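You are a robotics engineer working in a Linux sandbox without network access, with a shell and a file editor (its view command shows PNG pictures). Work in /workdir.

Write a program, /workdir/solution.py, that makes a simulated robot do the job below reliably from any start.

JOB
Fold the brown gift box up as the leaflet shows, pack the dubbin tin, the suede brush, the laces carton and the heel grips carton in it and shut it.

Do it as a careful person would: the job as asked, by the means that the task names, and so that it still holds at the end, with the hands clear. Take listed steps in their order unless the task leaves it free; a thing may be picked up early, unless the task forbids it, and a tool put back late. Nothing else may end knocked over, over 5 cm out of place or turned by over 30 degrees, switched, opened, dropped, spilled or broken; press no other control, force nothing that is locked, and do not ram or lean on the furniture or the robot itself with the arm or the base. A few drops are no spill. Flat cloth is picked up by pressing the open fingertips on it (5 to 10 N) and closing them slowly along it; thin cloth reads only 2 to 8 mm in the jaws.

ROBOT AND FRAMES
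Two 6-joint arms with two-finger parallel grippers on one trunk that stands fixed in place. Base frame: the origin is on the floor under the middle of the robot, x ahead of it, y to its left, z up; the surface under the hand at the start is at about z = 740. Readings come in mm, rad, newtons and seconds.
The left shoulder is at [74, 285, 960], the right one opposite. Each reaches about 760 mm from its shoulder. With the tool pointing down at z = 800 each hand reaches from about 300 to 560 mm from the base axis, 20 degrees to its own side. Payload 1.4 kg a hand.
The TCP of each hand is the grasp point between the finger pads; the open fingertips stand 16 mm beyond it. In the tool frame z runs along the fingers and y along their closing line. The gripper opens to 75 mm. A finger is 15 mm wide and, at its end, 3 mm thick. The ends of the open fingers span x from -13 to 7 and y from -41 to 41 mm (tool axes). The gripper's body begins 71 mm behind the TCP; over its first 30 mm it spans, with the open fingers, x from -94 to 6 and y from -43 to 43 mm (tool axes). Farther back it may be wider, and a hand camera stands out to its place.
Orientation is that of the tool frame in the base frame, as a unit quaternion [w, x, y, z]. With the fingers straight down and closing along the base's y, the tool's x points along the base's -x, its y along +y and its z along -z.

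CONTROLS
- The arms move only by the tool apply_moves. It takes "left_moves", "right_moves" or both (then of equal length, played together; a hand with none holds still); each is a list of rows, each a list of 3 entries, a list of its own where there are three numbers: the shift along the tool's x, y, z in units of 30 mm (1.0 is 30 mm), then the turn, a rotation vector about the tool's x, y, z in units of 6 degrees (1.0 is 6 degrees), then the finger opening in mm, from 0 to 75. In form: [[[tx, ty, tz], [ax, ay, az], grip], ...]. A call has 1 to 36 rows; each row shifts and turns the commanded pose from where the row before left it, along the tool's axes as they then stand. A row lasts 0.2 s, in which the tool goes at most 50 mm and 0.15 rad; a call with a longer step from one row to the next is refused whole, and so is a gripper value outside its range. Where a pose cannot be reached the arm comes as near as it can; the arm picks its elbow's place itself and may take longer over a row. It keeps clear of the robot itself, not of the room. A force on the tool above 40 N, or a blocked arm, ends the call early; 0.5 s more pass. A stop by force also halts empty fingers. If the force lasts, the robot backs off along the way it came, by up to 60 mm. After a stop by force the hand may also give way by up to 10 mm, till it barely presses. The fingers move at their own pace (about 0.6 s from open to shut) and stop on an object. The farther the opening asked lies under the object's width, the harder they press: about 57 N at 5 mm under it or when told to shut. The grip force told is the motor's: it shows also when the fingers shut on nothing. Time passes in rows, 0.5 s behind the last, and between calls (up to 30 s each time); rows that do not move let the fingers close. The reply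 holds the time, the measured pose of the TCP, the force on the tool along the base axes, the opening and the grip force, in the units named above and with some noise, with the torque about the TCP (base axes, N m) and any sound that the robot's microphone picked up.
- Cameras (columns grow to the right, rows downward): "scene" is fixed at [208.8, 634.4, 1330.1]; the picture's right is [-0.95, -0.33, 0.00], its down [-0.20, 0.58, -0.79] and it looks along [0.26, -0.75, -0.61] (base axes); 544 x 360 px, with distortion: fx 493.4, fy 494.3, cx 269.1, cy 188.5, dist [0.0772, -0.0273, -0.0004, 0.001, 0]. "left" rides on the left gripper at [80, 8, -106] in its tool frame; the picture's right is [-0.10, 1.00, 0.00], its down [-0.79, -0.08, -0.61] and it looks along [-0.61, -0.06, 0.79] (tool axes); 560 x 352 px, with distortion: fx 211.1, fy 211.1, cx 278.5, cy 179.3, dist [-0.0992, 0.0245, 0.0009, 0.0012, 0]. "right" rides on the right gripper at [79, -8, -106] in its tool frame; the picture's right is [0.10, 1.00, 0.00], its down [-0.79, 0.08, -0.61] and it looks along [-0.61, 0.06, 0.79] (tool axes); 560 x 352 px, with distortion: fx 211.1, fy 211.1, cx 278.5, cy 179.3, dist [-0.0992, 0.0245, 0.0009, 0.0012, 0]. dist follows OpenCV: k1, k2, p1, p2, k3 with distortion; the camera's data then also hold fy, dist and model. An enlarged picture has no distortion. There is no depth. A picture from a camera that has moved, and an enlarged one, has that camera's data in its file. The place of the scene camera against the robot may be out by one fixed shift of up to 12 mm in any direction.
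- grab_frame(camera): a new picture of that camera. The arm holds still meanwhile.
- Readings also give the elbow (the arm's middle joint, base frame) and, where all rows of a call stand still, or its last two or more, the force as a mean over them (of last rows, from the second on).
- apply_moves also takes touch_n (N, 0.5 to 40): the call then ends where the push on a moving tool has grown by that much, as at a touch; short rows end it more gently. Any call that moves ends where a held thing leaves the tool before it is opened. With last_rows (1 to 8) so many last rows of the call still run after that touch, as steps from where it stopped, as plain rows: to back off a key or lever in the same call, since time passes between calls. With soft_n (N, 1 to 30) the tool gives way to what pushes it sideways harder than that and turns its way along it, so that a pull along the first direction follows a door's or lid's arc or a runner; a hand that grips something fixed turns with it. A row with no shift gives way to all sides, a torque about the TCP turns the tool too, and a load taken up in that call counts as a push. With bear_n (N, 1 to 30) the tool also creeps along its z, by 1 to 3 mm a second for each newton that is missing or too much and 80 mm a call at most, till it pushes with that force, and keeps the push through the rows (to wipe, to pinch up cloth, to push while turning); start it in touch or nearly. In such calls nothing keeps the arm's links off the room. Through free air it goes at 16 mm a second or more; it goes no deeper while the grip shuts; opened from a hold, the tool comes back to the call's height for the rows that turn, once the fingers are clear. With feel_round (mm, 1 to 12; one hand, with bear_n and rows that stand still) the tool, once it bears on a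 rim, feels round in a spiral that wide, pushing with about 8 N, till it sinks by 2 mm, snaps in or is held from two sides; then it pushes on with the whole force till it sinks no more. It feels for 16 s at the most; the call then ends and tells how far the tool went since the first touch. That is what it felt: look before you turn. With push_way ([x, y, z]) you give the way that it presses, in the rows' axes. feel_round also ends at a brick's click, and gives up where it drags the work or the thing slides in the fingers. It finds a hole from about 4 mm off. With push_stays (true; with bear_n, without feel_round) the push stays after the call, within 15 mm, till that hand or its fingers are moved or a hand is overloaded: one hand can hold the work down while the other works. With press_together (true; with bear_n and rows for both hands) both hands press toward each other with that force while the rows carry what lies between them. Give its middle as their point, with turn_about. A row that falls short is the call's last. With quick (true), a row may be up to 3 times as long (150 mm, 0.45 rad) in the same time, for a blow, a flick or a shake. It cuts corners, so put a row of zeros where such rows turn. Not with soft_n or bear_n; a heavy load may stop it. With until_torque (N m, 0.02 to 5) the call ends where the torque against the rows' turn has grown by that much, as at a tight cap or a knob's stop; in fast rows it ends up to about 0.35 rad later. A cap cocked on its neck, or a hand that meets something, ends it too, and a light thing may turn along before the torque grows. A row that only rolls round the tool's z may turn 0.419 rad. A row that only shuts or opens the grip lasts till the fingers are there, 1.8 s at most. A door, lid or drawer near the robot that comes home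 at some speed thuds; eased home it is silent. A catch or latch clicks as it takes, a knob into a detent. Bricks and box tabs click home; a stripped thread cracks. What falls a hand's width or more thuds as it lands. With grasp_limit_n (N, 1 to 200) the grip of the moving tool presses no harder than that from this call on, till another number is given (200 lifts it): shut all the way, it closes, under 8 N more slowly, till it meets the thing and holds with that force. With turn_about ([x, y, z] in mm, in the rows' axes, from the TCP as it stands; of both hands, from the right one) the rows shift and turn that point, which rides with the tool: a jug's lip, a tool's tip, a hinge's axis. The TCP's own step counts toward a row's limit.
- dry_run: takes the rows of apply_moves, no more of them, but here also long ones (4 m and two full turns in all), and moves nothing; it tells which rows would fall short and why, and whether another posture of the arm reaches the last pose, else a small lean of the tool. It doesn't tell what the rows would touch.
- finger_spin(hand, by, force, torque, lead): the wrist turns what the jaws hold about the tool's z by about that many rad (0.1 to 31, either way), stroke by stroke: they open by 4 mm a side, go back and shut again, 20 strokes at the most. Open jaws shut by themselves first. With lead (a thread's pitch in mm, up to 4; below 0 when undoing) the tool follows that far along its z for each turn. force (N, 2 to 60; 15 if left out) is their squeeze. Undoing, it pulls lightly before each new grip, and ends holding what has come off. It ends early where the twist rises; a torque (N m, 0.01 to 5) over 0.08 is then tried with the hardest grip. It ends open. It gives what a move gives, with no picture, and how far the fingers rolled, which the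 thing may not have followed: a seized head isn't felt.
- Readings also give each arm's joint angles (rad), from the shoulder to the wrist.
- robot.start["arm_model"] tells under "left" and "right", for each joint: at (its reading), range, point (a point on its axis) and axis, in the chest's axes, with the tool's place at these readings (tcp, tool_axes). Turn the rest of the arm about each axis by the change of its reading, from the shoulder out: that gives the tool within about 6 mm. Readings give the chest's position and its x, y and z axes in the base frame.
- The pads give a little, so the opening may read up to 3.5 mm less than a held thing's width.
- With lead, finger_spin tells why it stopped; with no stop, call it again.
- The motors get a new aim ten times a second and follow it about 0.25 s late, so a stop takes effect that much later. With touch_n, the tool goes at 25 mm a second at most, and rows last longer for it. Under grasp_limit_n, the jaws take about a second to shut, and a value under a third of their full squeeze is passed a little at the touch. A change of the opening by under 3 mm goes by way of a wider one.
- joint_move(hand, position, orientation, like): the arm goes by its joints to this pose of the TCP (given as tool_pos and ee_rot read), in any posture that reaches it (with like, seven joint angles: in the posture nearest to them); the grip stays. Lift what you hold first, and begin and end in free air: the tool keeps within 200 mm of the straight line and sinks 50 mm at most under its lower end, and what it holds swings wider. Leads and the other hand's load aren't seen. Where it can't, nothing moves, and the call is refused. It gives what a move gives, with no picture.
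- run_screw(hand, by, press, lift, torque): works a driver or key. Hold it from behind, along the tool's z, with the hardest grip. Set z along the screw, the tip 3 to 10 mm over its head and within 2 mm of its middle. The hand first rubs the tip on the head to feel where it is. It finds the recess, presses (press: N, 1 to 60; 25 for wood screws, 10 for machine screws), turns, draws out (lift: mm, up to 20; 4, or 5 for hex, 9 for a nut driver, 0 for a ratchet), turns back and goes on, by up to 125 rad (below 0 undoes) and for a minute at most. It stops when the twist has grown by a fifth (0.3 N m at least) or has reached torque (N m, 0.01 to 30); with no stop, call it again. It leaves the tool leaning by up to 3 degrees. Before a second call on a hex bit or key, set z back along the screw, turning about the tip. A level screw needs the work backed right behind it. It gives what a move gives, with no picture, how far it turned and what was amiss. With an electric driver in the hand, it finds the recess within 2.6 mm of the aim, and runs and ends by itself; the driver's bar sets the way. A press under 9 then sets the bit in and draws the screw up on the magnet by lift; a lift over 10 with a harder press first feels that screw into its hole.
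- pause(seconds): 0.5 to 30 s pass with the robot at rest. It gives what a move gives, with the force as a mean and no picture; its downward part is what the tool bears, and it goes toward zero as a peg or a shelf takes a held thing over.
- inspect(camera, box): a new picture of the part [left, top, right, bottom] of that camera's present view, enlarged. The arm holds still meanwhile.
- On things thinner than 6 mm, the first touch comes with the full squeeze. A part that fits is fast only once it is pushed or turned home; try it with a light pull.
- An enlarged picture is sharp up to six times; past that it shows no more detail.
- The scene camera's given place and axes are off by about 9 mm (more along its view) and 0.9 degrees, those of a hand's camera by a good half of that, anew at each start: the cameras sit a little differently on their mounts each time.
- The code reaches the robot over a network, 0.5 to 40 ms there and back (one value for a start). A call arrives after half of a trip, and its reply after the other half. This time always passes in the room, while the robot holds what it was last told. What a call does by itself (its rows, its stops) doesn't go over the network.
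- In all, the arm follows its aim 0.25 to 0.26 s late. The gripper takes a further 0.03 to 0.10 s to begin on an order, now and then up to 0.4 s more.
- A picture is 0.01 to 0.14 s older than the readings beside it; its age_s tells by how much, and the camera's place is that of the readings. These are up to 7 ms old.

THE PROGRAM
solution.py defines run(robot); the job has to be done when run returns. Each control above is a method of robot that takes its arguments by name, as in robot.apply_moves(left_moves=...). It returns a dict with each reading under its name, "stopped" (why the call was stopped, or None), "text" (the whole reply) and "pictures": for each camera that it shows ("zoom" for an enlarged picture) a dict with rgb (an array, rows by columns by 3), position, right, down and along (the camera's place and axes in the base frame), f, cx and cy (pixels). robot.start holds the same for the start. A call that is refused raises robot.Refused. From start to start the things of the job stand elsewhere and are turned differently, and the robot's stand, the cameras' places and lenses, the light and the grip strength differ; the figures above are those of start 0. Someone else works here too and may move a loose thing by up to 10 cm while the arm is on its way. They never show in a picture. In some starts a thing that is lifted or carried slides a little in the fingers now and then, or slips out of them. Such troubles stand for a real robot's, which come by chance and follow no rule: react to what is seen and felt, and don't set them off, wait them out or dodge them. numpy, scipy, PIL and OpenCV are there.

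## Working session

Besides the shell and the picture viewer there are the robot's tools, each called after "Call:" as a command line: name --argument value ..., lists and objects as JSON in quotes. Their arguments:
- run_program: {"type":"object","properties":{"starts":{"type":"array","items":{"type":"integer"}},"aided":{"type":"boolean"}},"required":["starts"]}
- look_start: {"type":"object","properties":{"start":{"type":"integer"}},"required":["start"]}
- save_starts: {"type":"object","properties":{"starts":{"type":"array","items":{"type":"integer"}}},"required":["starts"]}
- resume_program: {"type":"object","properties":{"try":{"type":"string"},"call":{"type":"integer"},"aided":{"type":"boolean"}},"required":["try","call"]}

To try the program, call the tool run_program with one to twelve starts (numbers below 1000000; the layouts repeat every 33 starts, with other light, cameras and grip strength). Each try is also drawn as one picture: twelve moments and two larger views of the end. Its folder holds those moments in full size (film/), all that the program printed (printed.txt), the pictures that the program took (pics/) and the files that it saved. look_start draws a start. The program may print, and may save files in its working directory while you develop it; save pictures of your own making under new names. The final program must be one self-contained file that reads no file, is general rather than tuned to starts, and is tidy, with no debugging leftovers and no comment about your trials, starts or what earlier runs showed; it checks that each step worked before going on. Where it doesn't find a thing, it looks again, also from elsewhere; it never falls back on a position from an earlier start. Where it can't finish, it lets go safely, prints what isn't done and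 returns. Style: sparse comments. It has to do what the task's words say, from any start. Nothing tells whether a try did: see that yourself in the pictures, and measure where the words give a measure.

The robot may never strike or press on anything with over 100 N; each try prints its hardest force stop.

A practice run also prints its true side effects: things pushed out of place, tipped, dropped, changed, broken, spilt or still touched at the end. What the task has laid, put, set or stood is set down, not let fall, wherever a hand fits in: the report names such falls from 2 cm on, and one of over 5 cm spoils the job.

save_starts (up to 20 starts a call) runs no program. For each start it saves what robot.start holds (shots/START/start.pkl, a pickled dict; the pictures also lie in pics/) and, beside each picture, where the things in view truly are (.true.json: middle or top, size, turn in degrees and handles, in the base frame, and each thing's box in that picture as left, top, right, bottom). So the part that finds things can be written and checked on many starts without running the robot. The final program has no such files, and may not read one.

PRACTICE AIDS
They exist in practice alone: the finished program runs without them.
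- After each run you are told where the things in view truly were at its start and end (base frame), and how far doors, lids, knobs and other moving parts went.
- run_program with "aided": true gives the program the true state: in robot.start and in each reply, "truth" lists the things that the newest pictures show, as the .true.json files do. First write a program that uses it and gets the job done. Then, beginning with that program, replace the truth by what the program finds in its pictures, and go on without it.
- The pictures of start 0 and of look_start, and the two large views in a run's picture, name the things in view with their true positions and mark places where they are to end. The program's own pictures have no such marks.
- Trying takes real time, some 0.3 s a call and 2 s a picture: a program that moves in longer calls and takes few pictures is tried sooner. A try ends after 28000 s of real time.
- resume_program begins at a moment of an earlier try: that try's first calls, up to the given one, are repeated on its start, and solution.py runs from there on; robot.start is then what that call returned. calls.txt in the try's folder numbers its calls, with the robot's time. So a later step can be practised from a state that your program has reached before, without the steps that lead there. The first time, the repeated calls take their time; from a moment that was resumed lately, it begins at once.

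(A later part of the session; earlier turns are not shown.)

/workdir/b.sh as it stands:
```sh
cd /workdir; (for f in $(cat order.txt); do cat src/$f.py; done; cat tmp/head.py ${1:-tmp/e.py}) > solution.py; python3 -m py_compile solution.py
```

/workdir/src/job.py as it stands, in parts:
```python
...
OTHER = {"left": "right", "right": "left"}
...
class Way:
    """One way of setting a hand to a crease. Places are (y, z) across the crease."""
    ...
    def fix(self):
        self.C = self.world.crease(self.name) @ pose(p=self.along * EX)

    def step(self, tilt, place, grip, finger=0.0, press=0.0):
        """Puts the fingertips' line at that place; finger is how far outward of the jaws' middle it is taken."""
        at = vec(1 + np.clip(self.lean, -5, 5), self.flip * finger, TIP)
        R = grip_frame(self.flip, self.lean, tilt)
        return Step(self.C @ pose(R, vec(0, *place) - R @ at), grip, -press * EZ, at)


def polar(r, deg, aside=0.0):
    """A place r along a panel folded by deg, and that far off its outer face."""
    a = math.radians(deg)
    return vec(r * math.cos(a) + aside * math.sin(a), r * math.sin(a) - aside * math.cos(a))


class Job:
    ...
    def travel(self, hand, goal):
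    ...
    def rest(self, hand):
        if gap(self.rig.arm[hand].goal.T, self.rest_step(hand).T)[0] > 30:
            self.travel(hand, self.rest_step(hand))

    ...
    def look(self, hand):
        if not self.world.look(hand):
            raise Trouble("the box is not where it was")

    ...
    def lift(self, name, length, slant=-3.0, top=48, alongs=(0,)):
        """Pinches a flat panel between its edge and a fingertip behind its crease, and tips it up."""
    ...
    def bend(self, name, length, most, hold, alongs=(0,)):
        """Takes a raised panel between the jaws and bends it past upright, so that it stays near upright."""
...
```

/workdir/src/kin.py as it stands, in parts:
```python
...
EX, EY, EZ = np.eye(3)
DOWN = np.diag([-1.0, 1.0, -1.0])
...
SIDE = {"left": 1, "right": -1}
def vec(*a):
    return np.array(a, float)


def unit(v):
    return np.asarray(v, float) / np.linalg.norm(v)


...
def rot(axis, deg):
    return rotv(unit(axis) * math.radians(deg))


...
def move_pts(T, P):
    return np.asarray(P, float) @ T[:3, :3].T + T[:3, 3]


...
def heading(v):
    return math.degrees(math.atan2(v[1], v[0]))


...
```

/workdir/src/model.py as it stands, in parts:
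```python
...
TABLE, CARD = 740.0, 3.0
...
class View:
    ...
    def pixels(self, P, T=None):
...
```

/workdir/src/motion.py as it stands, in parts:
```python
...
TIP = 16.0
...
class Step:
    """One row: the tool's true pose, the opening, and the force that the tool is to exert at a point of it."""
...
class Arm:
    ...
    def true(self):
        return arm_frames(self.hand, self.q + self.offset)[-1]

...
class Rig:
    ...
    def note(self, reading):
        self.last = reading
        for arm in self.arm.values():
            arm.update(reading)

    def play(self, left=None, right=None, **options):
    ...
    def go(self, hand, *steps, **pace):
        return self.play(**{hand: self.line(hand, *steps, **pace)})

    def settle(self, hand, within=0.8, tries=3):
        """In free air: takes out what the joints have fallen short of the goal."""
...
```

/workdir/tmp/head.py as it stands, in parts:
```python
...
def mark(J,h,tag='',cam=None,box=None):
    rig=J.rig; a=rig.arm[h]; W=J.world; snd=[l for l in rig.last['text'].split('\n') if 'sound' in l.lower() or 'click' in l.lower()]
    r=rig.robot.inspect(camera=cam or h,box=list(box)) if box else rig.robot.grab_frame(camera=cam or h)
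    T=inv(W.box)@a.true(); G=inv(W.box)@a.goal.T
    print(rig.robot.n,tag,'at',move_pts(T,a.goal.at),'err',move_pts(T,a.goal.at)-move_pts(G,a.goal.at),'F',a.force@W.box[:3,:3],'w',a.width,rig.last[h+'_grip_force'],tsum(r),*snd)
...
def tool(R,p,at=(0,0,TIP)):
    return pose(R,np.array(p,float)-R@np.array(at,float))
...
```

```bash
cd /workdir; cat src/fit.py src/world.py; cat dev.py; cat tmp/e.py
```

```text
# ---------------------------------------------------------------- fitting the card to pictures

def in_polygon(pts, poly):
    x, y = pts[..., 0, None], pts[..., 1, None]
    a, b = poly, np.roll(poly, -1, 0)
    cross = (a[:, 1] > y) != (b[:, 1] > y)
    at = a[:, 0] + (y - a[:, 1]) * (b[:, 0] - a[:, 0]) / np.where(a[:, 1] == b[:, 1], 1, b[:, 1] - a[:, 1])
    return (cross & (x < at)).sum(-1) % 2 == 1


NAMES = list(PANELS)
OUTLINES = [np.array(PANELS[n][3], float) for n in NAMES]


def card_marks(step=9.0):
    """Points along the cuts and creases: place, outward direction, panel, and the crease's panel or -1."""
    marks = []
    for k, outline in [*enumerate(OUTLINES), *((0, np.array(s)) for s in SLOTS)]:
        hole = len(outline) == 4 and k == 0 and abs(outline[0, 0]) < 60
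        for a, b in zip(outline, np.roll(outline, -1, 0)):
            length = np.linalg.norm(b - a)
            if length < 7:
                continue
            out = vec(b[1] - a[1], a[0] - b[0]) / length
            if in_polygon((a + b) / 2 + 0.3 * out, outline) != hole:
                out = -out
            n = max(1, round((length - 3) / step))
            for t in (np.arange(n) + 0.5) / n:
                p = a + (b - a) * (1.5 + t * (length - 3)) / length
                beyond = [j for j, o in enumerate(OUTLINES) if j != k and in_polygon(p + 0.5 * out, o)]
                if not beyond:
                    marks.append((*p, *out, k, -1))
                elif PANELS[NAMES[beyond[0]]][0] == NAMES[k]:
                    marks.append((*p, *out, k, beyond[0]))
    return np.array(marks)


MARKS = card_marks()


def all_panel_poses(angles):
    out = {}
    for name, (parent, point, axis, _) in PANELS.items():
        out[name] = np.eye(4) if parent is None else out[parent] @ about(
            (*point, CARD / 2), (*axis, 0), angles.get(name, 0.0))
    return np.array([out[n] for n in NAMES])


def finger_mask(view, tool, width):
    """Where the hand's own fingers and body stand in its picture."""
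    mask = np.zeros(view.rgb.shape[:2], np.uint8)
    parts = [[(x, y, z) for x in (8, -95) for y in (-50, 50) for z in (-68, -80)]]
    for s in (1, -1):
        parts.append([(x, s * (width / 2 + y), z) for z, xs, ys in (
            (18, (-8, 7), (-2, 5)), (-25, (-45, 8), (-2, 14)), (-72, (-95, 8), (-2, 28))) for x in xs for y in ys])
    for part in parts:
        px = view.pixels(move_pts(tool, part))
        cv2.fillConvexPoly(mask, cv2.convexHull(np.clip(px, -5e3, 5e3).astype(np.int32)), 1)
    return cv2.dilate(mask, np.ones((5, 5), np.uint8))


class Sight:
    """The marks of the card as one picture should show them, and how well it shows them at each sideways shift."""

    SUB = 2

    def __init__(self, view, camera, angles, reach, panels=None):
        frames = all_panel_poses(angles)
        eye = camera[:3, 3]
        m = MARKS if panels is None else MARKS[np.isin(MARKS[:, 4], [NAMES.index(n) for n in panels])]
        k, child = m[:, 4].astype(int), m[:, 5].astype(int)
        local_eye = np.einsum("nji,nj->ni", frames[:, :3, :3], eye - frames[:, :3, 3])
        to_eye = local_eye[k] - np.c_[m[:, :2], np.full(len(m), CARD / 2)]
        facing = (to_eye[:, :2] * m[:, 2:4]).sum(1) / np.linalg.norm(to_eye, axis=1)
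        crease = child >= 0
        face = (facing > 0.12) & ~crease
        height = np.where(face, CARD / 2, np.where(to_eye[:, 2] > 0, CARD, 0))
        local = np.c_[m[:, :2], height, np.ones(len(m))]
        P = np.einsum("nij,nj->ni", frames[k], local)[:, :3]
        bent = np.array([abs(angles.get(n, 0.0)) for n in NAMES])[child]
        keep = ~crease | ((bent < 30) & (to_eye[:, 2] > 0.15 * np.linalg.norm(to_eye, axis=1)))
        for j, F in enumerate(frames):
            q, e = (P - F[:3, 3]) @ F[:3, :3], local_eye[j]
            with np.errstate(divide="ignore", invalid="ignore"):
                t = (CARD / 2 - q[:, 2]) / (e[2] - q[:, 2])
            hit = (t > 0) & (t < 1) & (k != j) & (abs(q[:, 2] - CARD / 2) > 2)
            if hit.any():
                keep[hit] &= ~in_polygon((q[hit] + t[hit, None] * (e - q[hit]))[:, :2], OUTLINES[j])

        def shifted(d):
            return view.pixels(P + np.einsum("nij,nj->ni", frames[k][:, :3, :3], d), camera) - px

        px = view.pixels(P, camera)
        along = shifted(np.c_[-m[:, 3], m[:, 2], 0 * k] * 0.1) * 10
        scale = np.linalg.norm(along, axis=1) + 1e-9
        normal = along[:, ::-1] * (1, -1) / scale[:, None]
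        wide = abs((shifted(np.where(crease[:, None], np.c_[m[:, 2:4], 0 * k] * 4.5, EZ * CARD)) * normal).sum(1))
        keep &= view.inside(px, 4) & ((P - eye) @ camera[:3, 2] > 25) & (scale > 0.12)
        keep &= (~crease | (wide > 1.0))
        if view.mask is not None:
            at = np.clip(px, 0, view.size - 1).astype(int)
            keep &= view.mask[at[:, 1], at[:, 0]] == 0
        self.view, self.reach = view, reach
        self.k, self.local, self.px, self.normal = k[keep], local[keep], px[keep], normal[keep]
        self.crease, self.face = crease[keep], face[keep]
        self.score = self.scores(along[keep], wide[keep]) if keep.any() else np.zeros((0, 2 * reach * self.SUB + 1))

    def scores(self, along, wide):
        view, sub, pad = self.view, self.SUB, 14
        s = np.arange(-(self.reach + pad) * sub, (self.reach + pad) * sub + 1) / sub
        length = np.clip(4 * np.linalg.norm(along, axis=1), 3, 9)
        t = np.linspace(-1, 1, 7)[None, :, None] * (along * (length / np.linalg.norm(along, axis=1))[:, None])[:, None]
        grid = (self.px[:, None, None] + t[:, :, None] + s[:, None] * self.normal[:, None, None]).astype(np.float32)
        grid = grid.reshape(-1, len(s), 2)
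        strip = cv2.remap(view.tones(), grid, None, cv2.INTER_LINEAR, borderValue=(0, 0, 0, 1))
        strip = strip.reshape(len(self.px), 7, len(s), 4).mean(1)
        total = np.cumsum(strip, 1)
        rows, mid = np.arange(len(strip))[:, None], np.arange(pad * sub, len(s) - pad * sub)[None]

        def mean(lo, hi):
            lo, hi = (np.round(np.broadcast_to(x, len(strip)) * sub).astype(int)[:, None] for x in (lo, hi))
            return (total[rows, mid + hi] - total[rows, mid + lo - 1]) / (hi - lo + 1)[..., None]

        half = np.clip(wide / 2, 0.5, 7)
        core = np.maximum(half - 0.5, 0.5) * np.where(self.crease, 0.7, 1)
        near, far = half + 0.8, half + np.where(self.crease, 1.8 + 0.7 * half, 2.3)
        middle, left, right = mean(-core, core), mean(-far, -near), mean(near, far)
        dl, dr = left[..., 0] - middle[..., 0], right[..., 0] - middle[..., 0]
        dark = np.maximum(0.75 * np.minimum(dl, dr) + 0.25 * np.minimum(np.maximum(dl, dr), 3 * np.minimum(dl, dr)), 0)
        a, b = mean(-2, -0.5), mean(0.5, 2)
        slope = (mean(3, 5) - mean(0.5, 2.5) + mean(-2.5, -0.5) - mean(-5, -3)) / 2
        jump = np.linalg.norm((b - a - slope)[..., :3] * (1, 1.5, 1.5), axis=-1)
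        level = np.where(self.crease, 0.03, np.where(self.face, np.clip(0.04 * wide, 0.04, 0.2), 0.05))[:, None]
        r = np.where((self.crease | self.face)[:, None], dark, jump) / level
        score = r * r / (1 + r * r) * (0.8 + 0.2 * r / np.maximum(ndimage.maximum_filter1d(r, 13, 1), 1e-6)) ** 3
        return (score * (np.maximum(left[..., 3], right[..., 3]) < 0.05)).astype(np.float32)

    def shifts(self, camera, angles):
        P = np.einsum("nij,nj->ni", all_panel_poses(angles)[self.k], self.local)[:, :3]
        return ((self.view.pixels(P, camera) - self.px) * self.normal).sum(1)


def climb(score, J, prior_at, x, widths):
    """Moves x (in units of its prior spread) so that the shifts J x sit on peaks of the score rows."""
    s = (np.arange(score.shape[1]) - score.shape[1] // 2) / Sight.SUB
    for width in widths:
        for _ in range(3):
            w = score * np.exp(-0.5 * ((s - (J @ x)[:, None]) / width) ** 2)
            mass = w.sum(1) + 1e-9
            target = w @ s / mass
            weight = np.minimum(mass / (Sight.SUB * min(width, 1.5) * 1.5), 1) ** 2 / (0.5 + width) ** 2
            H = (J.T * weight) @ J + np.eye(len(x))
            x = np.linalg.solve(H, (J.T * weight) @ target + prior_at)
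    return x, H


def score_at(score, shifts):
    at = np.clip(np.round(shifts * Sight.SUB).astype(int) + score.shape[1] // 2, 0, score.shape[1] - 1)
    return score[np.arange(len(score)), at]


class Fit:
    """Finds the parameters for which scene(x) = (camera poses in the box frame, folds) matches the pictures."""

    def __init__(self, views, scene, spread, panels=None, tries=6000):
        spread = np.array(spread, float)
        rng = np.random.default_rng(0)
        x = np.zeros(len(spread))
        for stage, reach in enumerate((None, 8, 5)):
            cameras, angles = scene(x * spread)
            if reach is None:
                probe = [Sight(v, c, angles, 1, panels) for v, c in zip(views, cameras)]
                swing = np.linalg.norm(self.slopes(probe, scene, x, spread), axis=1)
                reach = int(np.clip(2.8 * np.percentile(swing, 80), 6, 45)) if len(swing) else 6
            sights = [Sight(v, c, angles, reach, panels) for v, c in zip(views, cameras)]
            score = np.concatenate([s.score for s in sights])
            J = self.slopes(sights, scene, x, spread)
            if len(score) < 4:
                self.x, self.H, self.count, self.quality, self.sights = x * spread, np.eye(len(x)), 0, 0.0, []
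                self.sigma = spread
                return
            score -= 0.7 * score.mean(1, keepdims=True)
            peaks = np.maximum(score, 0)
            if stage == 0:
                step = self.search(score, peaks, J, rng, tries, reach)
            else:
                step, H = climb(peaks, J, -x, np.zeros(len(x)), (2.5, 1.5, 1) if stage == 1 else (1.2, 0.8))
            x = x + step
        self.x, self.H, self.sights = x * spread, H, sights
        self.sigma = np.sqrt(np.diag(np.linalg.inv(H))) * spread
        self.hits = score_at(ndimage.maximum_filter1d(peaks, 3, 1), J @ step)
        self.k = np.concatenate([s.k for s in sights])
        self.count, self.quality = len(self.hits), float(self.hits.mean())

    @staticmethod
    def slopes(sights, scene, x, spread):
        columns = []
        for d in np.eye(len(x)) * 0.02:
            cameras, angles = scene((x + d) * spread)
            columns.append(np.concatenate([s.shifts(c, angles) for s, c in zip(sights, cameras)]) / 0.02)
        return np.array(columns).T

    @staticmethod
    def search(score, peaks, J, rng, tries, reach):
        n = J.shape[1]
        X, value = rng.normal(size=(tries, n)) * 1.1, None
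        for blur, noise in ((reach / 9, 0.35), (reach / 14, 0.18), (reach / 22, 0.08), (reach / 30, 0)):
            soft = ndimage.gaussian_filter1d(score, max(blur, 0.7) * Sight.SUB, axis=1) * max(blur / 1.2, 1)
            value = score_at(soft, X @ J.T).sum(1) - 0.25 * (X * X).sum(1)
            X = X[np.argsort(-value)[:60]]
            if noise:
                X = np.concatenate([X, np.repeat(X, tries // 120, 0) + noise * rng.normal(size=(tries // 120 * 60, n))])
        ends = [climb(peaks, J, np.zeros(n), x, (3, 2, 1.2))[0] for x in X[:48:6]]
        return max(ends, key=lambda x: score_at(score, J @ x).sum() - 0.25 * x @ x)


# Outline of a finger: (z, x) of the slanted edge of its inner face, (z, thickness) of its straight edge.
FINGER_SLANT = np.array([(-32, -38.9), (-24, -33.4), (-16, -28.2), (-8, -23.2), (0, -18), (6, -12.9), (10, -9.3),
                         (13, -6.7)])
FINGER_BACK = np.array([(-54, 24.2), (-46, 22.3), (-38, 19), (-30, 15.6), (-22, 12.3), (-14, 9), (-6, 6.8), (0, 5.7),
                        (6, 4.7), (10, 3.9)])


def camera_mount(view, mount, width):
    """The camera's true pose on the tool, from the outline of the fingers in its picture, and how well it fits."""
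    marks = []
    for s in (1, -1):
        marks += [((x, s * width / 2, z), (d, 0, 1), -EX)
                  for (z, x), d in zip(FINGER_SLANT, np.gradient(*FINGER_SLANT.T[::-1]))]
        marks += [((6, s * (width / 2 + y), z), (0, s * d, 1), s * EY)
                  for (z, y), d in zip(FINGER_BACK, np.gradient(*FINGER_BACK.T[::-1]))]
        marks.append(((6, s * (width / 2 + 1.3), 16), EY, EX))
    P, along, outward = np.array(marks).transpose(1, 0, 2)

    def camera(x):
        return mount @ pose(rotv(np.radians(x[:3] * 0.5)), x[3:] * (4, 4, 7))

    x = np.zeros(6)
    for reach in (40, 6):
        px = view.pixels(P, camera(x))
        t = view.pixels(P + 0.1 * along, camera(x)) - px
        t /= np.linalg.norm(t, axis=1)[:, None]
        n = t[:, ::-1] * (1, -1)
        n *= np.sign(((view.pixels(P + 0.1 * outward, camera(x)) - px) * n).sum(1))[:, None]
        s = np.arange(-2 * reach - 4, 2 * reach + 5) / 2
        grid = px[:, None, None] + vec(-1.2, 0, 1.2)[:, None, None] * t[:, None, None] + s[:, None] * n[:, None, None]
        strip = cv2.remap(view.tones(), grid.reshape(-1, len(s), 2).astype(np.float32), None, cv2.INTER_LINEAR)
        strip = strip.reshape(len(P), 3, len(s), 4).mean(1)
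        light = np.exp(strip[..., 0])
        warm = light * (0.5 + strip[..., 1] + strip[..., 2])
        r = np.maximum(2 * (warm[:, 6:-2] - warm[:, 2:-6]) / (light[:, 8:] + light[:, :-8]), 0)
        score = r / (r + 0.3) * (r / np.maximum(ndimage.maximum_filter1d(r, 9, 1), 1e-6)) ** 4
        J = np.array([((view.pixels(P, camera(x + d)) - px) * n).sum(1) / 0.02 for d in np.eye(6) * 0.02]).T
        score, J = np.tile(score, (5, 1)), np.tile(J, (5, 1))
        if reach > 6:
            step = Fit.search(score - 0.7 * score.mean(1, keepdims=True), 2 * score, J, np.random.default_rng(0), 6000,
                              reach)
        else:
            step = climb(2 * score, J, -x, np.zeros(6), (2, 1.2, 0.8))[0]
        x = x + step
    return camera(x), float(score_at(score, J @ step).mean())


# ---------------------------------------------------------------- what is known of the arms and the box

FOLDS = NAMES[1:]
JOINT_DOUBT = vec(1.2, 1.5, 2.0, 3.0, 2.5, 2.5)  # degrees, fixed for a start
PLAY_DOUBT = vec(0.35, 0.25, 0.3, 0.8, 0.7, 0.9)  # degrees, changes as a joint moves


class World:
    """A Kalman filter over the joints' errors, the box's place and its folds."""

    def __init__(self, rig, place, doubt):
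        self.rig = rig
        self.mean = np.r_[np.zeros(24), place, np.zeros(len(FOLDS))]
        self.cov = np.diag(np.r_[JOINT_DOUBT, PLAY_DOUBT, JOINT_DOUBT, PLAY_DOUBT, doubt, np.zeros(len(FOLDS))] ** 2)

    @property
    def box(self):
        return self.box_at(self.mean[24:27])

    @staticmethod
    def box_at(place):
        return pose(rot(EZ, place[2]), (place[0], place[1], TABLE))

    @property
    def angles(self):
        return dict(zip(FOLDS, self.mean[27:]))

    def crease(self, name):
        """x along the crease, y the way its panel lies when flat, z the way it rises."""
        parent, point, axis, _ = PANELS[name]
        a = vec(*axis, 0)
        return self.box @ panel_pose(parent, self.angles) @ pose(np.c_[a, np.cross(EZ, a), EZ], (*point, CARD / 2))

    def loosen(self, shift, turn):
        self.cov[24:27, 24:27] += np.diag(vec(shift, shift, turn) ** 2)

    def expect(self, name, angle, doubt=0.0):
        k = 27 + FOLDS.index(name)
        self.mean[k], self.cov[k], self.cov[:, k] = angle, 0, 0
        self.cov[k, k] = doubt ** 2

    def age(self, hand):
        arm, k = self.rig.arm[hand], 6 + 12 * HANDS.index(hand)
        keep = np.ones(len(self.mean))
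        keep[k:k + 6] = 0.97 * np.exp(-np.degrees(arm.travel) / 12)
        arm.travel = np.zeros(6)
        self.mean *= keep
        self.cov *= np.outer(keep, keep)
        self.cov[k:k + 6, k:k + 6] += np.diag(PLAY_DOUBT ** 2 * (1 - keep[k:k + 6] ** 2))

    def picture(self, hand):
        arm = self.rig.arm[hand]
        reply = self.rig.robot.grab_frame(camera=hand)
        view = View(reply["pictures"][hand])
        if arm.mount is None:
            arm.mount, quality = camera_mount(view, inv(arm.read) @ view.T, arm.width)
            print("mount", hand, arm.mount[:3, 3], quality)
        view.mask = finger_mask(view, view.T @ inv(arm.mount), arm.width)
        self.reply = reply
        return view

    def look(self, hand, panels=None, least=0.33):
        arm, k = self.rig.arm[hand], 12 * HANDS.index(hand)
        view = self.picture(hand)
        self.age(hand)
        free = [j for j in range(27, len(self.mean)) if self.cov[j, j] > 0.01]
        pick = np.eye(len(self.mean))
        A = np.r_[pick[k:k + 6] + pick[k + 6:k + 12], pick[24:27], pick[free]]
        S = A @ self.cov @ A.T
        L, known = np.linalg.cholesky(S), self.angles

        def scene(z):
            y = A @ self.mean + L @ z
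            camera = arm_frames(hand, arm.q + np.radians(y[:6]))[-1] @ arm.mount
            return [inv(self.box_at(y[6:9])) @ camera], {**known, **{FOLDS[j - 27]: a for j, a in zip(free, y[9:])}}

        fit = Fit([view], scene, np.full(len(S), 1.3), panels)
        self.fit, self.view, self.seen = fit, view, scene(fit.x)
        if fit.count < 25 or fit.quality < least:
            return False
        left = np.linalg.inv(np.eye(len(S)) + 0.5 * (fit.H - np.eye(len(S))) / 1.3 ** 2)
        gain = self.cov @ A.T @ np.linalg.inv(S)
        self.mean += gain @ L @ fit.x
        self.cov -= gain @ (S - L @ left @ L.T) @ gain.T
        for i, h in enumerate(HANDS):
            self.rig.arm[h].set_offset(np.radians(self.mean[12 * i:12 * i + 6] + self.mean[12 * i + 6:12 * i + 12]))
        return True
"""Development harness: logs every call."""
import pickle, atexit, time
import numpy as np
np.set_printoptions(precision=1,suppress=True,linewidth=170)
class Logged:
    def __init__(s,robot):
        s.r=robot; s.start=robot.start; s.Refused=robot.Refused; s.log=[('start',{},robot.start,None)]; s.extra=None; s.n=0; s.n0=0; s.meta={}
    def __getattr__(s,name):
        f=getattr(s.r,name)
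        def call(**kw):
            s.n+=1
            r=f(**kw)
            s.log.append((name,kw,r,s.extra() if s.extra else None)); return r
        return call
    def save(s): pickle.dump([('skip',{},{},None)]*s.n0+s.log,open('log.pkl','wb')); pickle.dump(s.meta,open('meta.pkl','wb'))
def true_box(truth,pose,rot,EZ):
    b=[t for t in truth if t['name']=='brown gift box']
    if not b: return None
    b=b[0]
    return pose(rot(EZ,b['yaw']+90),(b['centre'][0],b['centre'][1],740))
SHORT={'left side':'Ls','right side':'Rs','left front ear':'Lfe','right front ear':'Rfe','left back ear':'Lbe','right back ear':'Rbe','front wall':'fw','wall top':'wt','inner wall':'iw','back wall':'bw','lid':'lid','lid flap':'flap','left lid wing':'Lw','right lid wing':'Rw'}
def tsum(r):
    out=[]
    for t in r.get('truth') or []:
        n=t['name']
        if n=='brown gift box': out.append(f"box{[int(x) for x in t['centre']]}y{t['yaw']+90:.0f}t{t['tilt']}")
        elif n.startswith('brown') and 'now' in t and abs(t['now'])>0.5: out.append(f"{SHORT[n[15:]]}={t['now']:.0f}")
    return ' '.join(out)
def fr(J):
    rig=J.rig; h='right'; a=rig.arm[h]; J.rest('left')
    for where,p0 in(('table',vec(385,-310,740)),('card',vec(385,-90,743))):
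      for tilt,lean in((3,0),(15,0),(35,0),(35,20)):
        # finger on the +y side is down
        R=rot(EX,-tilt)@DOWN@rot(EY,-lean); at=vec(1+min(lean,5),20+1.5,TIP)
        def S(z,F=(0,0,0),dy=0): return Step(tool(R,p0+(0,dy,z),at),40,F,at)
        J.travel(h,S(30)); rig.go(h,S(8),S(-1),S(-1,(0,0,-14)),speed=5)
        out=[]
        for d in(-1,1):
            y0=move_pts(a.true(),at)[1]
            for f in(5,9,13):
                rig.go(h,*[S(-1,(0,d*f,-14))]*3); out.append(f"{d*f}:dy{move_pts(a.true(),at)[1]-y0:.0f} F{a.force[1]:.1f}/{a.force[2]:.1f}")
                if abs(move_pts(a.true(),at)[1]-y0)>22: break
            if where=='card': out.append(tsum(J.robot.grab_frame(camera=h)))
            rig.go(h,S(-1,(0,0,-14)))
        print(where,tilt,lean,' '.join(out))
        rig.go(h,S(-1),S(30),speed=8)
STAGES=[('start',truth_start),('fr',fr)]
def probe(J):
    J.rest('left')
    for yaw,y in((0,-50),(-90,-50),(90,-50),(90,-150),(-90,-150),(90,-300)):
        R=rot(EZ,yaw)@DOWN
        r=dry(J,'right',[pose(R,(x,y,760)) for x in range(340,120,-10)]); print(yaw,y,r['text'][:420].replace('\n',' | '))
STAGES=[('start',truth_start),('probe',probe),('fr',fr)]
```

View /workdir/start0/pics/000_scene.png

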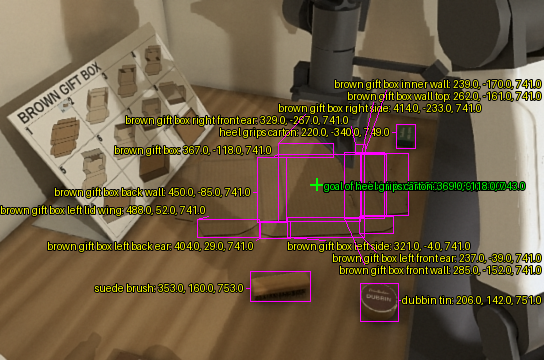

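```bash
cd /workdir; cat > tmp/e.py <<'E'
def side(s):
    def f(J):
        for slant in (-3,-5,-1.5):
            if J.lift(('side',s),41.1,slant): break
            print('lift failed',slant)
        J.bend(('side',s),41.1,138,5)
    return f
STAGES=[('start',truth_start),('sideR',side(-1)),('sideL',side(1))]
E
sh b.sh
```

```text
(no output)
```

Call:
resume_program --try "021_start4" --call 7 --aided true

```text
start 4: the program ran to its end; ended at 100 s after 64 calls; force stops 0; side effects: gift is still touched; picture: runs/029_start4/film.png
truly, at the start (base frame, mm): brown gift box middle [369.0, -44.0, 741.0], turned -91.0 degrees; dubbin tin middle [432.0, 230.0, 751.0], turned 20.0 degrees; brown gift box inside top [370.0, -44.0, 743.0], turned -91.0 degrees; suede brush middle [327.0, 188.0, 753.0], turned 8.0 degrees; laces carton middle [494.0, -262.0, 749.0], turned 38.0 degrees; heel grips carton middle [277.0, -295.0, 749.0], turned 24.0 degrees; brown gift box right front ear middle [275.0, -165.0, 741.0], turned to -0.0 degrees (shut 90.0, open 0.0); brown gift box right side middle [366.0, -168.0, 741.0], turned to 0.0 degrees (shut 90.0, open 0.0); brown gift box front wall middle [279.0, -43.0, 741.0], turned to -0.0 degrees (shut 90.0, open 0.0); brown gift box wall top middle [255.0, -42.0, 741.0], turned to -0.0 degrees (shut 90.0, open 0.0); brown gift box inner wall middle [230.0, -41.0, 741.0], turned to 0.0 degrees (shut 90.0, open 0.0); brown gift box left front ear middle [280.0, 80.0, 741.0], turned to -0.0 degrees (shut 90.0, open 0.0); brown gift box right back ear middle [455.0, -169.0, 741.0], turned to 0.0 degrees (shut 90.0, open 0.0); brown gift box left side middle [371.0, 79.0, 741.0], turned to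 0.0 degrees (shut 90.0, open 0.0); brown gift box back wall middle [458.0, -46.0, 741.0], turned to -0.0 degrees (shut 90.0, open 0.0); brown gift box left back ear middle [460.0, 77.0, 741.0], turned to 0.0 degrees (shut 90.0, open 0.0)
truly, at the end (base frame, mm): brown gift box middle [371.0, -24.0, 741.0], turned -93.0 degrees; dubbin tin middle [432.0, 230.0, 751.0], turned 20.0 degrees; brown gift box inside top [372.0, -24.0, 743.0], turned -93.0 degrees; suede brush middle [327.0, 188.0, 753.0], turned 8.0 degrees; laces carton middle [494.0, -262.0, 749.0], turned 38.0 degrees; heel grips carton middle [277.0, -295.0, 749.0], turned 24.0 degrees; brown gift box left side middle [378.0, 99.0, 743.0], turned to 3.2 degrees (shut 90.0, open 0.0); brown gift box left back ear middle [467.0, 93.0, 743.0], turned to 0.1 degrees (shut 90.0, open 0.0); brown gift box left front ear middle [287.0, 104.0, 743.0], turned to 0.1 degrees (shut 90.0, open 0.0); brown gift box back wall middle [460.0, -29.0, 742.0], turned to 0.1 degrees (shut 90.0, open 0.0); brown gift box front wall middle [282.0, -19.0, 742.0], turned to 0.1 degrees (shut 90.0, open 0.0); skate wheel middle [292.0, 377.0, 776.0], turned 0.0 degrees; brown gift box wall top middle [257.0, -17.0, 742.0], turned to 0.0 degrees (shut 90.0, open 0.0); brown gift box inner wall middle [232.0, -16.0, 742.0], turned to 0.0 degrees (shut 90.0, open 0.0); brown gift box left lid wing middle [553.0, 78.0, 742.0], turned to 0.0 degrees (shut 90.0, open 0.0); thumb nut middle [373.0, 362.0, 756.0], turned -90.0 degrees
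truly, parts that move: brown gift box right front ear turns from 90 (shut) to 0 (open) degrees: -0 at the start, -0 to -0 on the way, 0 at the end; brown gift box right side turns from 90 (shut) to 0 (open) degrees: 0 at the start, 0 to 55.4 on the way, 17.3 at the end; brown gift box front wall turns from 90 (shut) to 0 (open) degrees: -0 at the start, -0 to 0.1 on the way, 0.1 at the end; brown gift box wall top turns from 90 (shut) to 0 (open) degrees: -0 at the start, -0 to -0 on the way, 0 at the end; brown gift box inner wall turns from 90 (shut) to 0 (open) degrees: 0 at the start, 0 to 0 on the way, 0 at the end; brown gift box left front ear turns from 90 (shut) to 0 (open) degrees: -0 at the start, -0 to 0.1 on the way, 0.1 at the end; brown gift box right back ear turns from 90 (shut) to 0 (open) degrees: 0 at the start, 0 to 0.4 on the way, 0.4 at the end; brown gift box left side turns from 90 (shut) to 0 (open) degrees: 0 at the start, 0 to 3.2 on the way, 3.2 at the end
resumed start 7
way ('side', -1) right -1 20 0 merit 10
9 look right True q=0.54 n=227 box[369, -44, 741]y-1t0
11 look right True q=0.51 n=204 box[369, -44, 741]y-1t0
19 lifted inset 13.9 at [ -3.9 -81.8  -4.6] err [-3.9  5.8 -6.6] F [-2.6 -2.2 19.8] w 32.3 0.0 box[369, -48, 741]y-1t0 Rs=4
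lift failed -3
way ('side', -1) right -1 20 0 merit 10
22 look right True q=0.54 n=231 box[369, -48, 741]y-1t0 Rs=4
24 look right True q=0.53 n=215 box[369, -48, 741]y-1t0 Rs=4
32 lifted inset 2.8 at [  0.  -96.7   0.4] err [ 0.   2.  -1.6] F [-1.5 -3.5 22. ] w 39.7 4.1 box[368, -51, 741]y-1t0 Rs=55
way ('side', -1) right -1 20 0 merit 10
35 look right True q=0.52 n=242 box[368, -51, 741]y-1t0 Rs=23
pinch 0.0
39 bent at [ -4.7 -82.2   7.2] err [-4.7  4.  -8.1] F [-5.3 -8.1  6.5] w 0.0 39.4 box[373, -23, 741]y-4t0 Rs=12
43 look right True q=0.56 n=242 box[372, -27, 741]y-3t0 Rs=17
CKPT sideR call 44
way ('side', 1) right 1 10 0 merit 10
46 look right True q=0.50 n=231 box[372, -27, 741]y-3t0
48 look right True q=0.48 n=202 box[372, -27, 741]y-3t0
56 lifted inset 15.0 at [ -2.1  79.4 -11. ] err [ -2.1  -7.1 -13. ] F [ 0.9  1.7 19.1] w 32.1 0.1 box[372, -24, 741]y-4t0
lift failed -3
way ('side', 1) right 1 20 0 merit 10
59 look right True q=0.50 n=206 box[371, -27, 741]y-3t0
61 look right True q=0.47 n=204 box[371, -27, 741]y-3t0
TROUBLE stopped in row 11 (right hand): the arm was blocked (hand on something outside); the commanded pose is now the measured one ["    if J.lift(('side',s),41.1,slant): break", '  File "solution.py", line 894, in lift', '    ~~~~~~~~^^^^^^^^^^^^^^^^^^^^^^^^^^^^^^^^^^^^^^^^^^^^^^^^^^^^^^^^^^^^^^^^^^^^^^^^^^^^^^^^^^^^^^^^^^^^^^^^^^', '    raise Trouble(why)']
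box[371, -24, 741]y-3t0 Ls=3
box[371, -24, 741]y-3t0 Ls=3
box[371, -24, 741]y-3t0 Ls=3
```

```bash
cd /workdir; cat > tmp/e.py <<'E'
def holder(J,h,uv,tilt=25,press=20,against=(0,0,0),z=0):
    W=J.world; p=move_pts(W.box,(*uv,CARD+z))
    out=unit((p-vec(60,300*SIDE[h],0))*(1,1,0))
    R=rot(EZ,heading(out))@DOWN@rot(EY,-tilt)
    at=vec(6,0,TIP)
    return Step(tool(R,p,at),0,vec(0,0,-press)+against,at)
def sweep(J,name,L,hand,flip,uv,F=13,slant=-9,G=50,lean=0,end=170,marks=True):
    rig,W=J.rig,J.world; o=OTHER[hand]
    w=Way(W,name,hand,flip,lean)
    def S(place,fy=0,fz=0,tilt=slant):
        s=w.step(tilt,place,G,G/2); s.force=w.C[:3,:3]@vec(0,fy,fz); return s
    J.rest(o); J.travel(hand,S((L+7,50))); J.look(hand); w.fix()
    J.travel(o,holder(J,o,uv,press=0,z=40))
    rig.go(o,holder(J,o,uv,press=0,z=2),holder(J,o,uv,press=20,against=5*w.C[:3,1]),speed=12)
    rig.go(hand,S((L+7,15)),speed=12); J.look(hand); w.fix()
    rig.go(hand,S((L+7,6)),speed=5); rig.settle(hand)
    rig.go(hand,S((L+7,-1.5)),S((L+7,-1.5),0,-5),speed=3)
    J.mark(hand,'down')
    rig.go(hand,S((L,-1.5),-F,-5),S((L,-1.5),-F,-5),speed=2)
    J.mark(hand,'edge')
    def arc(deg):
        r=np.interp(deg,(0,25,80),(L,L,L-11)); drop=np.interp(deg,(0,25,80),(1.5,3,0))
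        rad=np.interp(deg,(0,25,70),(F,F*.75,0)); tan=np.interp(deg,(0,10,60,180),(0,2,4,5))
        f=polar(-rad,deg)+polar(tan,deg+90)
        return S(polar(r,deg,np.interp(deg,(25,80),(0,1.5)))-(0,drop),*f,tilt=np.interp(deg,(80,130),(slant,-6)))
    for a,b in((0,24),(24,60),(60,100),(100,140),(140,end)):
        rig.play(**{hand:[arc(d) for d in np.linspace(a,b,7)[1:]]})
        if marks or b==end: J.mark(hand,f'arc{b}')
    rig.play(**{hand:[S(polar(L-11,d,1.5),tilt=-6) for d in(160,140,120,100,80)]})
    rig.go(hand,S((15,60)))
    J.mark(hand,'free')
    rig.go(o,holder(J,o,uv,press=0,z=0),holder(J,o,uv,press=0,z=60))
    J.mark(o,'hold off')
STAGES=[('start',truth_start),('sideR',lambda J:sweep(J,('side',-1),41.1,'right',-1,(0,20))),('sideL',lambda J:sweep(J,('side',1),41.1,'left',1,(0,-10),marks=False))]
E
sh b.sh; cat pm.py | head -30
```

```text
# pm.py run ncol scale calls... : montage of logged pictures by call number (a:b ranges allowed)
import sys,pickle,glob,os,numpy as np,cv2
from PIL import Image
run=sys.argv[1]
if run=='-': run=max(glob.glob('/workdir/runs/*'),key=os.path.getmtime)
else: run=sorted(glob.glob(f'/workdir/runs/{run}*'))[0]
L=pickle.load(open(run+'/log.pkl','rb')); ncol=int(sys.argv[2]); sc=float(sys.argv[3]); ks=[]
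for a in sys.argv[4:] or [f'1:{len(L)}']:
    ks+=list(range(*map(int,a.split(':')))) if ':' in a else [int(a)]
ims=[]
for k in ks:
    if k<len(L):
      for n,p in (L[k][2].get('pictures') or {}).items():
        im=np.ascontiguousarray(p['rgb']); f=sc*560/im.shape[1]; im=cv2.resize(im,None,fx=f,fy=f,interpolation=cv2.INTER_AREA if f<1 else cv2.INTER_CUBIC)
        cv2.putText(im,f"{k} {L[k][1].get('camera','')}",(4,14),0,.5,(255,255,0),1,cv2.LINE_AA); ims.append(im)
h=max(i.shape[0] for i in ims); w=max(i.shape[1] for i in ims); M=np.zeros(((len(ims)+ncol-1)//ncol*h,ncol*w,3),np.uint8)
for k,i in enumerate(ims): M[k//ncol*h:k//ncol*h+i.shape[0],k%ncol*w:k%ncol*w+i.shape[1]]=i
Image.fromarray(M).save('/workdir/tmp/m.png'); print(run,len(ims))
```

Call:
resume_program --try "021_start4" --call 7 --aided true

```text
start 4: the program ran to its end; ended at 70 s after 57 calls; force stops 0; side effects: none; picture: runs/030_start4/film.png
truly, at the start (base frame, mm): brown gift box middle [369.0, -44.0, 741.0], turned -91.0 degrees; dubbin tin middle [432.0, 230.0, 751.0], turned 20.0 degrees; brown gift box inside top [370.0, -44.0, 743.0], turned -91.0 degrees; suede brush middle [327.0, 188.0, 753.0], turned 8.0 degrees; laces carton middle [494.0, -262.0, 749.0], turned 38.0 degrees; heel grips carton middle [277.0, -295.0, 749.0], turned 24.0 degrees; brown gift box right front ear middle [275.0, -165.0, 741.0], turned to -0.0 degrees (shut 90.0, open 0.0); brown gift box right side middle [366.0, -168.0, 741.0], turned to 0.0 degrees (shut 90.0, open 0.0); brown gift box front wall middle [279.0, -43.0, 741.0], turned to -0.0 degrees (shut 90.0, open 0.0); brown gift box wall top middle [255.0, -42.0, 741.0], turned to -0.0 degrees (shut 90.0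, open 0.0); brown gift box inner wall middle [230.0, -41.0, 741.0], turned to 0.0 degrees (shut 90.0, open 0.0); brown gift box left front ear middle [280.0, 80.0, 741.0], turned to -0.0 degrees (shut 90.0, open 0.0); brown gift box right back ear middle [455.0, -169.0, 741.0], turned to 0.0 degrees (shut 90.0, open 0.0); brown gift box left side middle [371.0, 79.0, 741.0], turned to 0.0 degrees (shut 90.0, open 0.0); brown gift box back wall middle [458.0, -46.0, 741.0], turned to -0.0 degrees (shut 90.0, open 0.0); brown gift box left back ear middle [460.0, 77.0, 741.0], turned to 0.0 degrees (shut 90.0, open 0.0)
truly, at the end (base frame, mm): brown gift box middle [369.0, -45.0, 741.0], turned -91.0 degrees; dubbin tin middle [432.0, 230.0, 751.0], turned 20.0 degrees; brown gift box inside top [371.0, -45.0, 743.0], turned -91.0 degrees; suede brush middle [327.0, 188.0, 753.0], turned 8.0 degrees; laces carton middle [494.0, -262.0, 749.0], turned 38.0 degrees; heel grips carton middle [277.0, -295.0, 749.0], turned 24.0 degrees; brown gift box left side middle [371.0, 79.0, 742.0], turned to 0.1 degrees (shut 90.0, open 0.0); brown gift box left front ear middle [280.0, 80.0, 742.0], turned to 0.0 degrees (shut 90.0, open 0.0); brown gift box left back ear middle [460.0, 76.0, 742.0], turned to 0.1 degrees (shut 90.0, open 0.0); brown gift box front wall middle [280.0, -43.0, 742.0], turned to 0.0 degrees (shut 90.0, open 0.0); brown gift box right side middle [366.0, -168.0, 742.0], turned to 0.1 degrees (shut 90.0, open 0.0); brown gift box back wall middle [458.0, -46.0, 742.0], turned to 0.0 degrees (shut 90.0, open 0.0); brown gift box wall top middle [255.0, -42.0, 742.0], turned to -0.0 degrees (shut 90.0, open 0.0); brown gift box right front ear middle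 [275.0, -166.0, 742.0], turned to 0.0 degrees (shut 90.0, open 0.0); brown gift box right back ear middle [455.0, -169.0, 742.0], turned to 0.1 degrees (shut 90.0, open 0.0); brown gift box inner wall middle [230.0, -42.0, 742.0], turned to -0.0 degrees (shut 90.0, open 0.0)
truly, parts that move: brown gift box right front ear turns from 90 (shut) to 0 (open) degrees: -0 at the start, -0 to -0 on the way, 0 at the end; brown gift box right side turns from 90 (shut) to 0 (open) degrees: 0 at the start, 0 to 11.8 on the way, 0.1 at the end; brown gift box front wall turns from 90 (shut) to 0 (open) degrees: -0 at the start, -0 to -0 on the way, 0 at the end; brown gift box wall top turns from 90 (shut) to 0 (open) degrees: -0 at the start, -0 to -0 on the way, -0 at the end; brown gift box inner wall turns from 90 (shut) to 0 (open) degrees: 0 at the start, 0 to 0 on the way, -0 at the end; brown gift box left front ear turns from 90 (shut) to 0 (open) degrees: -0 at the start, -0 to -0 on the way, 0 at the end; brown gift box right back ear turns from 90 (shut) to 0 (open) degrees: 0 at the start, 0 to 0.1 on the way, 0.1 at the end; brown gift box left side turns from 90 (shut) to 0 (open) degrees: 0 at the start, 0 to 6.5 on the way, 0.1 at the end
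resumed start 7
9 look right True q=0.53 n=238 box[369, -44, 741]y-1t0
13 look right True q=0.45 n=198 box[369, -44, 741]y-1t0
19 down at [  -2.1 -148.6   -1. ] err [-2.1  1.  -1. ] F [2.4 1.2 8.9] w 50.0 0.1 box[369, -45, 741]y-1t0
21 edge at [  -1.8 -135.9   -0.1] err [-1.8  6.7 -0.1] F [ -6.3 -17.    6.3] w 51.2 5.8 box[369, -45, 741]y-1t0
23 arc24 at [  -1.6 -135.8    9.8] err [-1.6  3.2 -5.5] F [ -0.2 -12.3  -5.5] w 51.0 5.1 box[369, -45, 741]y-1t0 Rs=12
25 arc60 at [  1.4 -96.9  31.4] err [ 1.4 22.4  1.9] F [ 0.  -0.8 -4.1] w 50.0 0.0 box[369, -45, 741]y-1t0
27 arc100 at [  3.  -93.1  36.6] err [3.  4.7 5.2] F [-6.9 -9.8  4.1] w 49.6 0.0 box[369, -45, 741]y-1t0
29 arc140 at [  2.7 -93.4  36.9] err [  2.7 -14.   14.9] F [ -5.3 -10.1   4.9] w 49.4 0.1 box[369, -45, 741]y-1t0
31 arc170 at [  3.3 -91.6  29.8] err [  3.3 -19.5  21.6] F [-3.6 -7.2  6.5] w 49.6 0.1 box[369, -45, 741]y-1t0
34 free at [ -15.4 -139.1   72.1] err [-15.4 -22.6  10.6] F [ 1.8  0.9 -2.3] w 50.0 0.0 box[369, -45, 741]y-1t0
36 hold off at [-0.3 12.1 65.4] err [-0.3 -7.9  2.4] F [-1.9  1.6 -2.2] w 0.0 39.0 box[369, -45, 741]y-1t0
CKPT sideR call 37
40 look left True q=0.48 n=250 box[369, -45, 741]y-1t0
44 look left True q=0.43 n=201 box[369, -45, 741]y-1t0
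50 down at [  1.4 151.8   1.1] err [1.4 2.2 1.1] F [ 3.5 -0.3  9.8] w 50.0 0.1 box[369, -45, 741]y-1t0
52 edge at [ -0.6 137.4   2.5] err [-0.6 -5.2  2.5] F [-4.7 15.8  5.2] w 51.0 4.7 box[369, -45, 741]y-1t0
58 arc170 at [ 3.8 70.9  5.8] err [ 3.8 -1.2 -2.4] F [-4.1  4.6  7.3] w 50.2 0.6 box[369, -45, 741]y-1t0
61 free at [ -3.9 118.   61.2] err [-3.9  1.5 -0.3] F [ 6.2 -3.3 -0.6] w 50.0 0.0 box[369, -45, 741]y-1t0
63 hold off at [  2.9 -20.6  89.1] err [  2.9 -10.6  26.1] F [-1.   0.9 -2.1] w 0.0 39.3 box[369, -45, 741]y-1t0
CKPT sideL call 64
```

```bash
cd /workdir; cat > tmp/e.py <<'E'
def holder(J,h,uv,tilt=25,press=20,against=(0,0,0),z=0):
    W=J.world; p=move_pts(W.box,(*uv,CARD+z))
    out=unit((p-vec(60,300*SIDE[h],0))*(1,1,0))
    R=rot(EZ,heading(out))@DOWN@rot(EY,-tilt)
    at=vec(6,0,TIP)
    return Step(tool(R,p,at),0,vec(0,0,-press)+against,at)
def tipzoom(J,h,at):
    a=J.rig.arm[h]; v=J.world.view; c=v.pixels(at,a.mount)
    r=J.robot.inspect(camera=h,box=[int(c[0]-45),int(c[1]-30),int(c[0]+45),int(c[1]+30)])
    t=[t for t in r['truth'] if t['name'].endswith('right side')]
    return f"{J.robot.n}:{t[0]['now'] if t else None}"
def creep(J):
    name,L,hand,flip,uv=('side',-1),41.1,'right',-1,(0,20)
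    rig,W=J.rig,J.world; o=OTHER[hand]; a=rig.arm[hand]
    w=Way(W,name,hand,flip,0)
    def S(place,fy=0,fz=0):
        s=w.step(slant,place,G,G/2); s.force=w.C[:3,:3]@vec(0,fy,fz); return s
    slant,G=-9,50
    J.rest(o); J.travel(hand,S((L+7,50))); J.look(hand); w.fix()
    J.travel(o,holder(J,o,uv,press=0,z=40))
    rig.go(o,holder(J,o,uv,press=0,z=2),holder(J,o,uv,press=22,against=5*w.C[:3,1]),speed=12)
    for slant,G,F,pr in((-9,50,13,5),(-9,50,8,4),(-9,50,19,8),(-5,75,13,8),(-20,50,13,8)):
        rig.go(hand,S((L+7,15)),speed=12); J.look(hand); w.fix()
        rig.go(hand,S((L+7,6)),speed=5); rig.settle(hand)
        rig.go(hand,S((L+7,-1.5)),S((L+7,-1.5),0,-pr),speed=3)
        rig.go(hand,S((L,-1.5),-F,-pr),S((L,-1.5),-F,-pr),speed=2)
        out=[f"gf{rig.last[hand+'_grip_force']}",tipzoom(J,hand,a.goal.at)]
        z0=move_pts(a.true(),a.goal.at)[2]
        rig.play(**{hand:[S((L,1),-F,0),S((L,5),-F,1)]})
        t0=rig.last['clock']
        for k in range(3):
            out.append(tipzoom(J,hand,a.goal.at)); rig.note(J.robot.pause(seconds=1))
            out.append(f"t{rig.last['clock']-t0:.1f} dz{move_pts(a.true(),a.goal.at)[2]-z0:.1f} gf{rig.last[hand+'_grip_force']}")
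        print(slant,G,F,pr,*out)
        rig.go(hand,S((L+4,8)),S((L+10,12)))
STAGES=[('start',truth_start),('creep',creep)]
E
sh b.sh
```

```text
(no output)
```

Call:
resume_program --try "021_start4" --call 7 --aided true

```text
start 4: the program ran to its end; ended at 91 s after 90 calls; force stops 0; side effects: gift is still touched; picture: runs/031_start4/film.png
truly, at the start (base frame, mm): brown gift box middle [369.0, -44.0, 741.0], turned -91.0 degrees; dubbin tin middle [432.0, 230.0, 751.0], turned 20.0 degrees; brown gift box inside top [370.0, -44.0, 743.0], turned -91.0 degrees; suede brush middle [327.0, 188.0, 753.0], turned 8.0 degrees; laces carton middle [494.0, -262.0, 749.0], turned 38.0 degrees; heel grips carton middle [277.0, -295.0, 749.0], turned 24.0 degrees; brown gift box right front ear middle [275.0, -165.0, 741.0], turned to -0.0 degrees (shut 90.0, open 0.0); brown gift box right side middle [366.0, -168.0, 741.0], turned to 0.0 degrees (shut 90.0, open 0.0); brown gift box front wall middle [279.0, -43.0, 741.0], turned to -0.0 degrees (shut 90.0, open 0.0); brown gift box wall top middle [255.0, -42.0, 741.0], turned to -0.0 degrees (shut 90.0, open 0.0); brown gift box inner wall middle [230.0, -41.0, 741.0], turned to 0.0 degrees (shut 90.0, open 0.0); brown gift box left front ear middle [280.0, 80.0, 741.0], turned to -0.0 degrees (shut 90.0, open 0.0); brown gift box right back ear middle [455.0, -169.0, 741.0], turned to 0.0 degrees (shut 90.0, open 0.0); brown gift box left side middle [371.0, 79.0, 741.0], turned to 0.0 degrees (shut 90.0, open 0.0); brown gift box back wall middle [458.0, -46.0, 741.0], turned to -0.0 degrees (shut 90.0, open 0.0); brown gift box left back ear middle [460.0, 77.0, 741.0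], turned to 0.0 degrees (shut 90.0, open 0.0)
truly, at the end (base frame, mm): brown gift box middle [369.0, -45.0, 741.0], turned -91.0 degrees; dubbin tin middle [432.0, 230.0, 751.0], turned 20.0 degrees; brown gift box inside top [371.0, -45.0, 743.0], turned -91.0 degrees; suede brush middle [327.0, 188.0, 753.0], turned 8.0 degrees; laces carton middle [494.0, -262.0, 749.0], turned 38.0 degrees; heel grips carton middle [277.0, -295.0, 749.0], turned 24.0 degrees; brown gift box right side middle [367.0, -168.0, 742.0], turned to 1.2 degrees (shut 90.0, open 0.0); brown gift box right back ear middle [455.0, -170.0, 742.0], turned to 0.1 degrees (shut 90.0, open 0.0); brown gift box front wall middle [280.0, -43.0, 742.0], turned to 0.0 degrees (shut 90.0, open 0.0); brown gift box back wall middle [458.0, -47.0, 741.0], turned to 0.1 degrees (shut 90.0, open 0.0); brown gift box right front ear middle [275.0, -166.0, 742.0], turned to -0.0 degrees (shut 90.0, open 0.0); brown gift box left side middle [372.0, 78.0, 742.0], turned to 0.1 degrees (shut 90.0, open 0.0); brown gift box wall top middle [255.0, -43.0, 742.0], turned to -0.0 degrees (shut 90.0, open 0.0); brown gift box left front ear middle [280.0, 80.0, 742.0], turned to 0.0 degrees (shut 90.0, open 0.0); brown gift box inner wall middle [231.0, -42.0, 742.0], turned to -0.0 degrees (shut 90.0, open 0.0); brown gift box left back ear middle [460.0, 76.0, 742.0], turned to 0.1 degrees (shut 90.0, open 0.0)
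truly, parts that move: brown gift box right front ear turns from 90 (shut) to 0 (open) degrees: -0 at the start, -0 to -0 on the way, -0 at the end; brown gift box right side turns from 90 (shut) to 0 (open) degrees: 0 at the start, 0 to 8.5 on the way, 1.2 at the end; brown gift box front wall turns from 90 (shut) to 0 (open) degrees: -0 at the start, -0 to -0 on the way, 0 at the end; brown gift box wall top turns from 90 (shut) to 0 (open) degrees: -0 at the start, -0 to -0 on the way, -0 at the end; brown gift box inner wall turns from 90 (shut) to 0 (open) degrees: 0 at the start, 0 to 0 on the way, -0 at the end; brown gift box left front ear turns from 90 (shut) to 0 (open) degrees: -0 at the start, -0 to -0 on the way, 0 at the end; brown gift box right back ear turns from 90 (shut) to 0 (open) degrees: 0 at the start, 0 to 0.1 on the way, 0.1 at the end; brown gift box left side turns from 90 (shut) to 0 (open) degrees: 0 at the start, 0 to 0.1 on the way, 0.1 at the end
resumed start 7
9 look right True q=0.53 n=238 box[369, -44, 741]y-1t0
13 look right True q=0.44 n=198 box[369, -44, 741]y-1t0
-9 50 13 5 gf5.7 20:0.0 22:7.3 t1.6 dz7.5 gf6.7 24:7.9 t3.2 dz7.7 gf5.6 26:8.2 t4.7 dz7.9 gf6.7
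30 look right True q=0.44 n=212 box[369, -44, 741]y-1t0
-9 50 8 4 gf2.9 37:0.0 39:6.3 t1.5 dz6.3 gf2.9 41:6.7 t3.1 dz6.1 gf3.8 43:7.0 t4.7 dz6.3 gf3.4
47 look right True q=0.45 n=199 box[369, -45, 741]y-1t0
-9 50 19 8 gf8.5 54:0.4 56:0.4 t1.6 dz0.1 gf8.8 58:0.4 t3.2 dz0.1 gf9.0 60:0.4 t4.7 dz0.1 gf9.0
64 look right True q=0.37 n=164 box[369, -45, 741]y-1t0
-5 75 13 8 gf0.8 71:0.4 73:0.4 t1.5 dz2.1 gf1.0 75:0.4 t3.1 dz2.1 gf1.0 77:0.4 t4.6 dz2.1 gf0.7
81 look right True q=0.45 n=208 box[369, -45, 741]y-1t0 Rs=1
-20 50 13 8 gf0.6 88:1.0 90:1.0 t1.6 dz2.1 gf3.0 92:1.0 t3.1 dz2.1 gf3.0 94:1.0 t4.7 dz2.1 gf2.8
CKPT creep call 97
```

```bash
cd /workdir; ./py pm.py - 4 0.6 20 22 24 26 37 39 54 56 71 73 88 90
```

```text
/workdir/runs/031_start4 12
```

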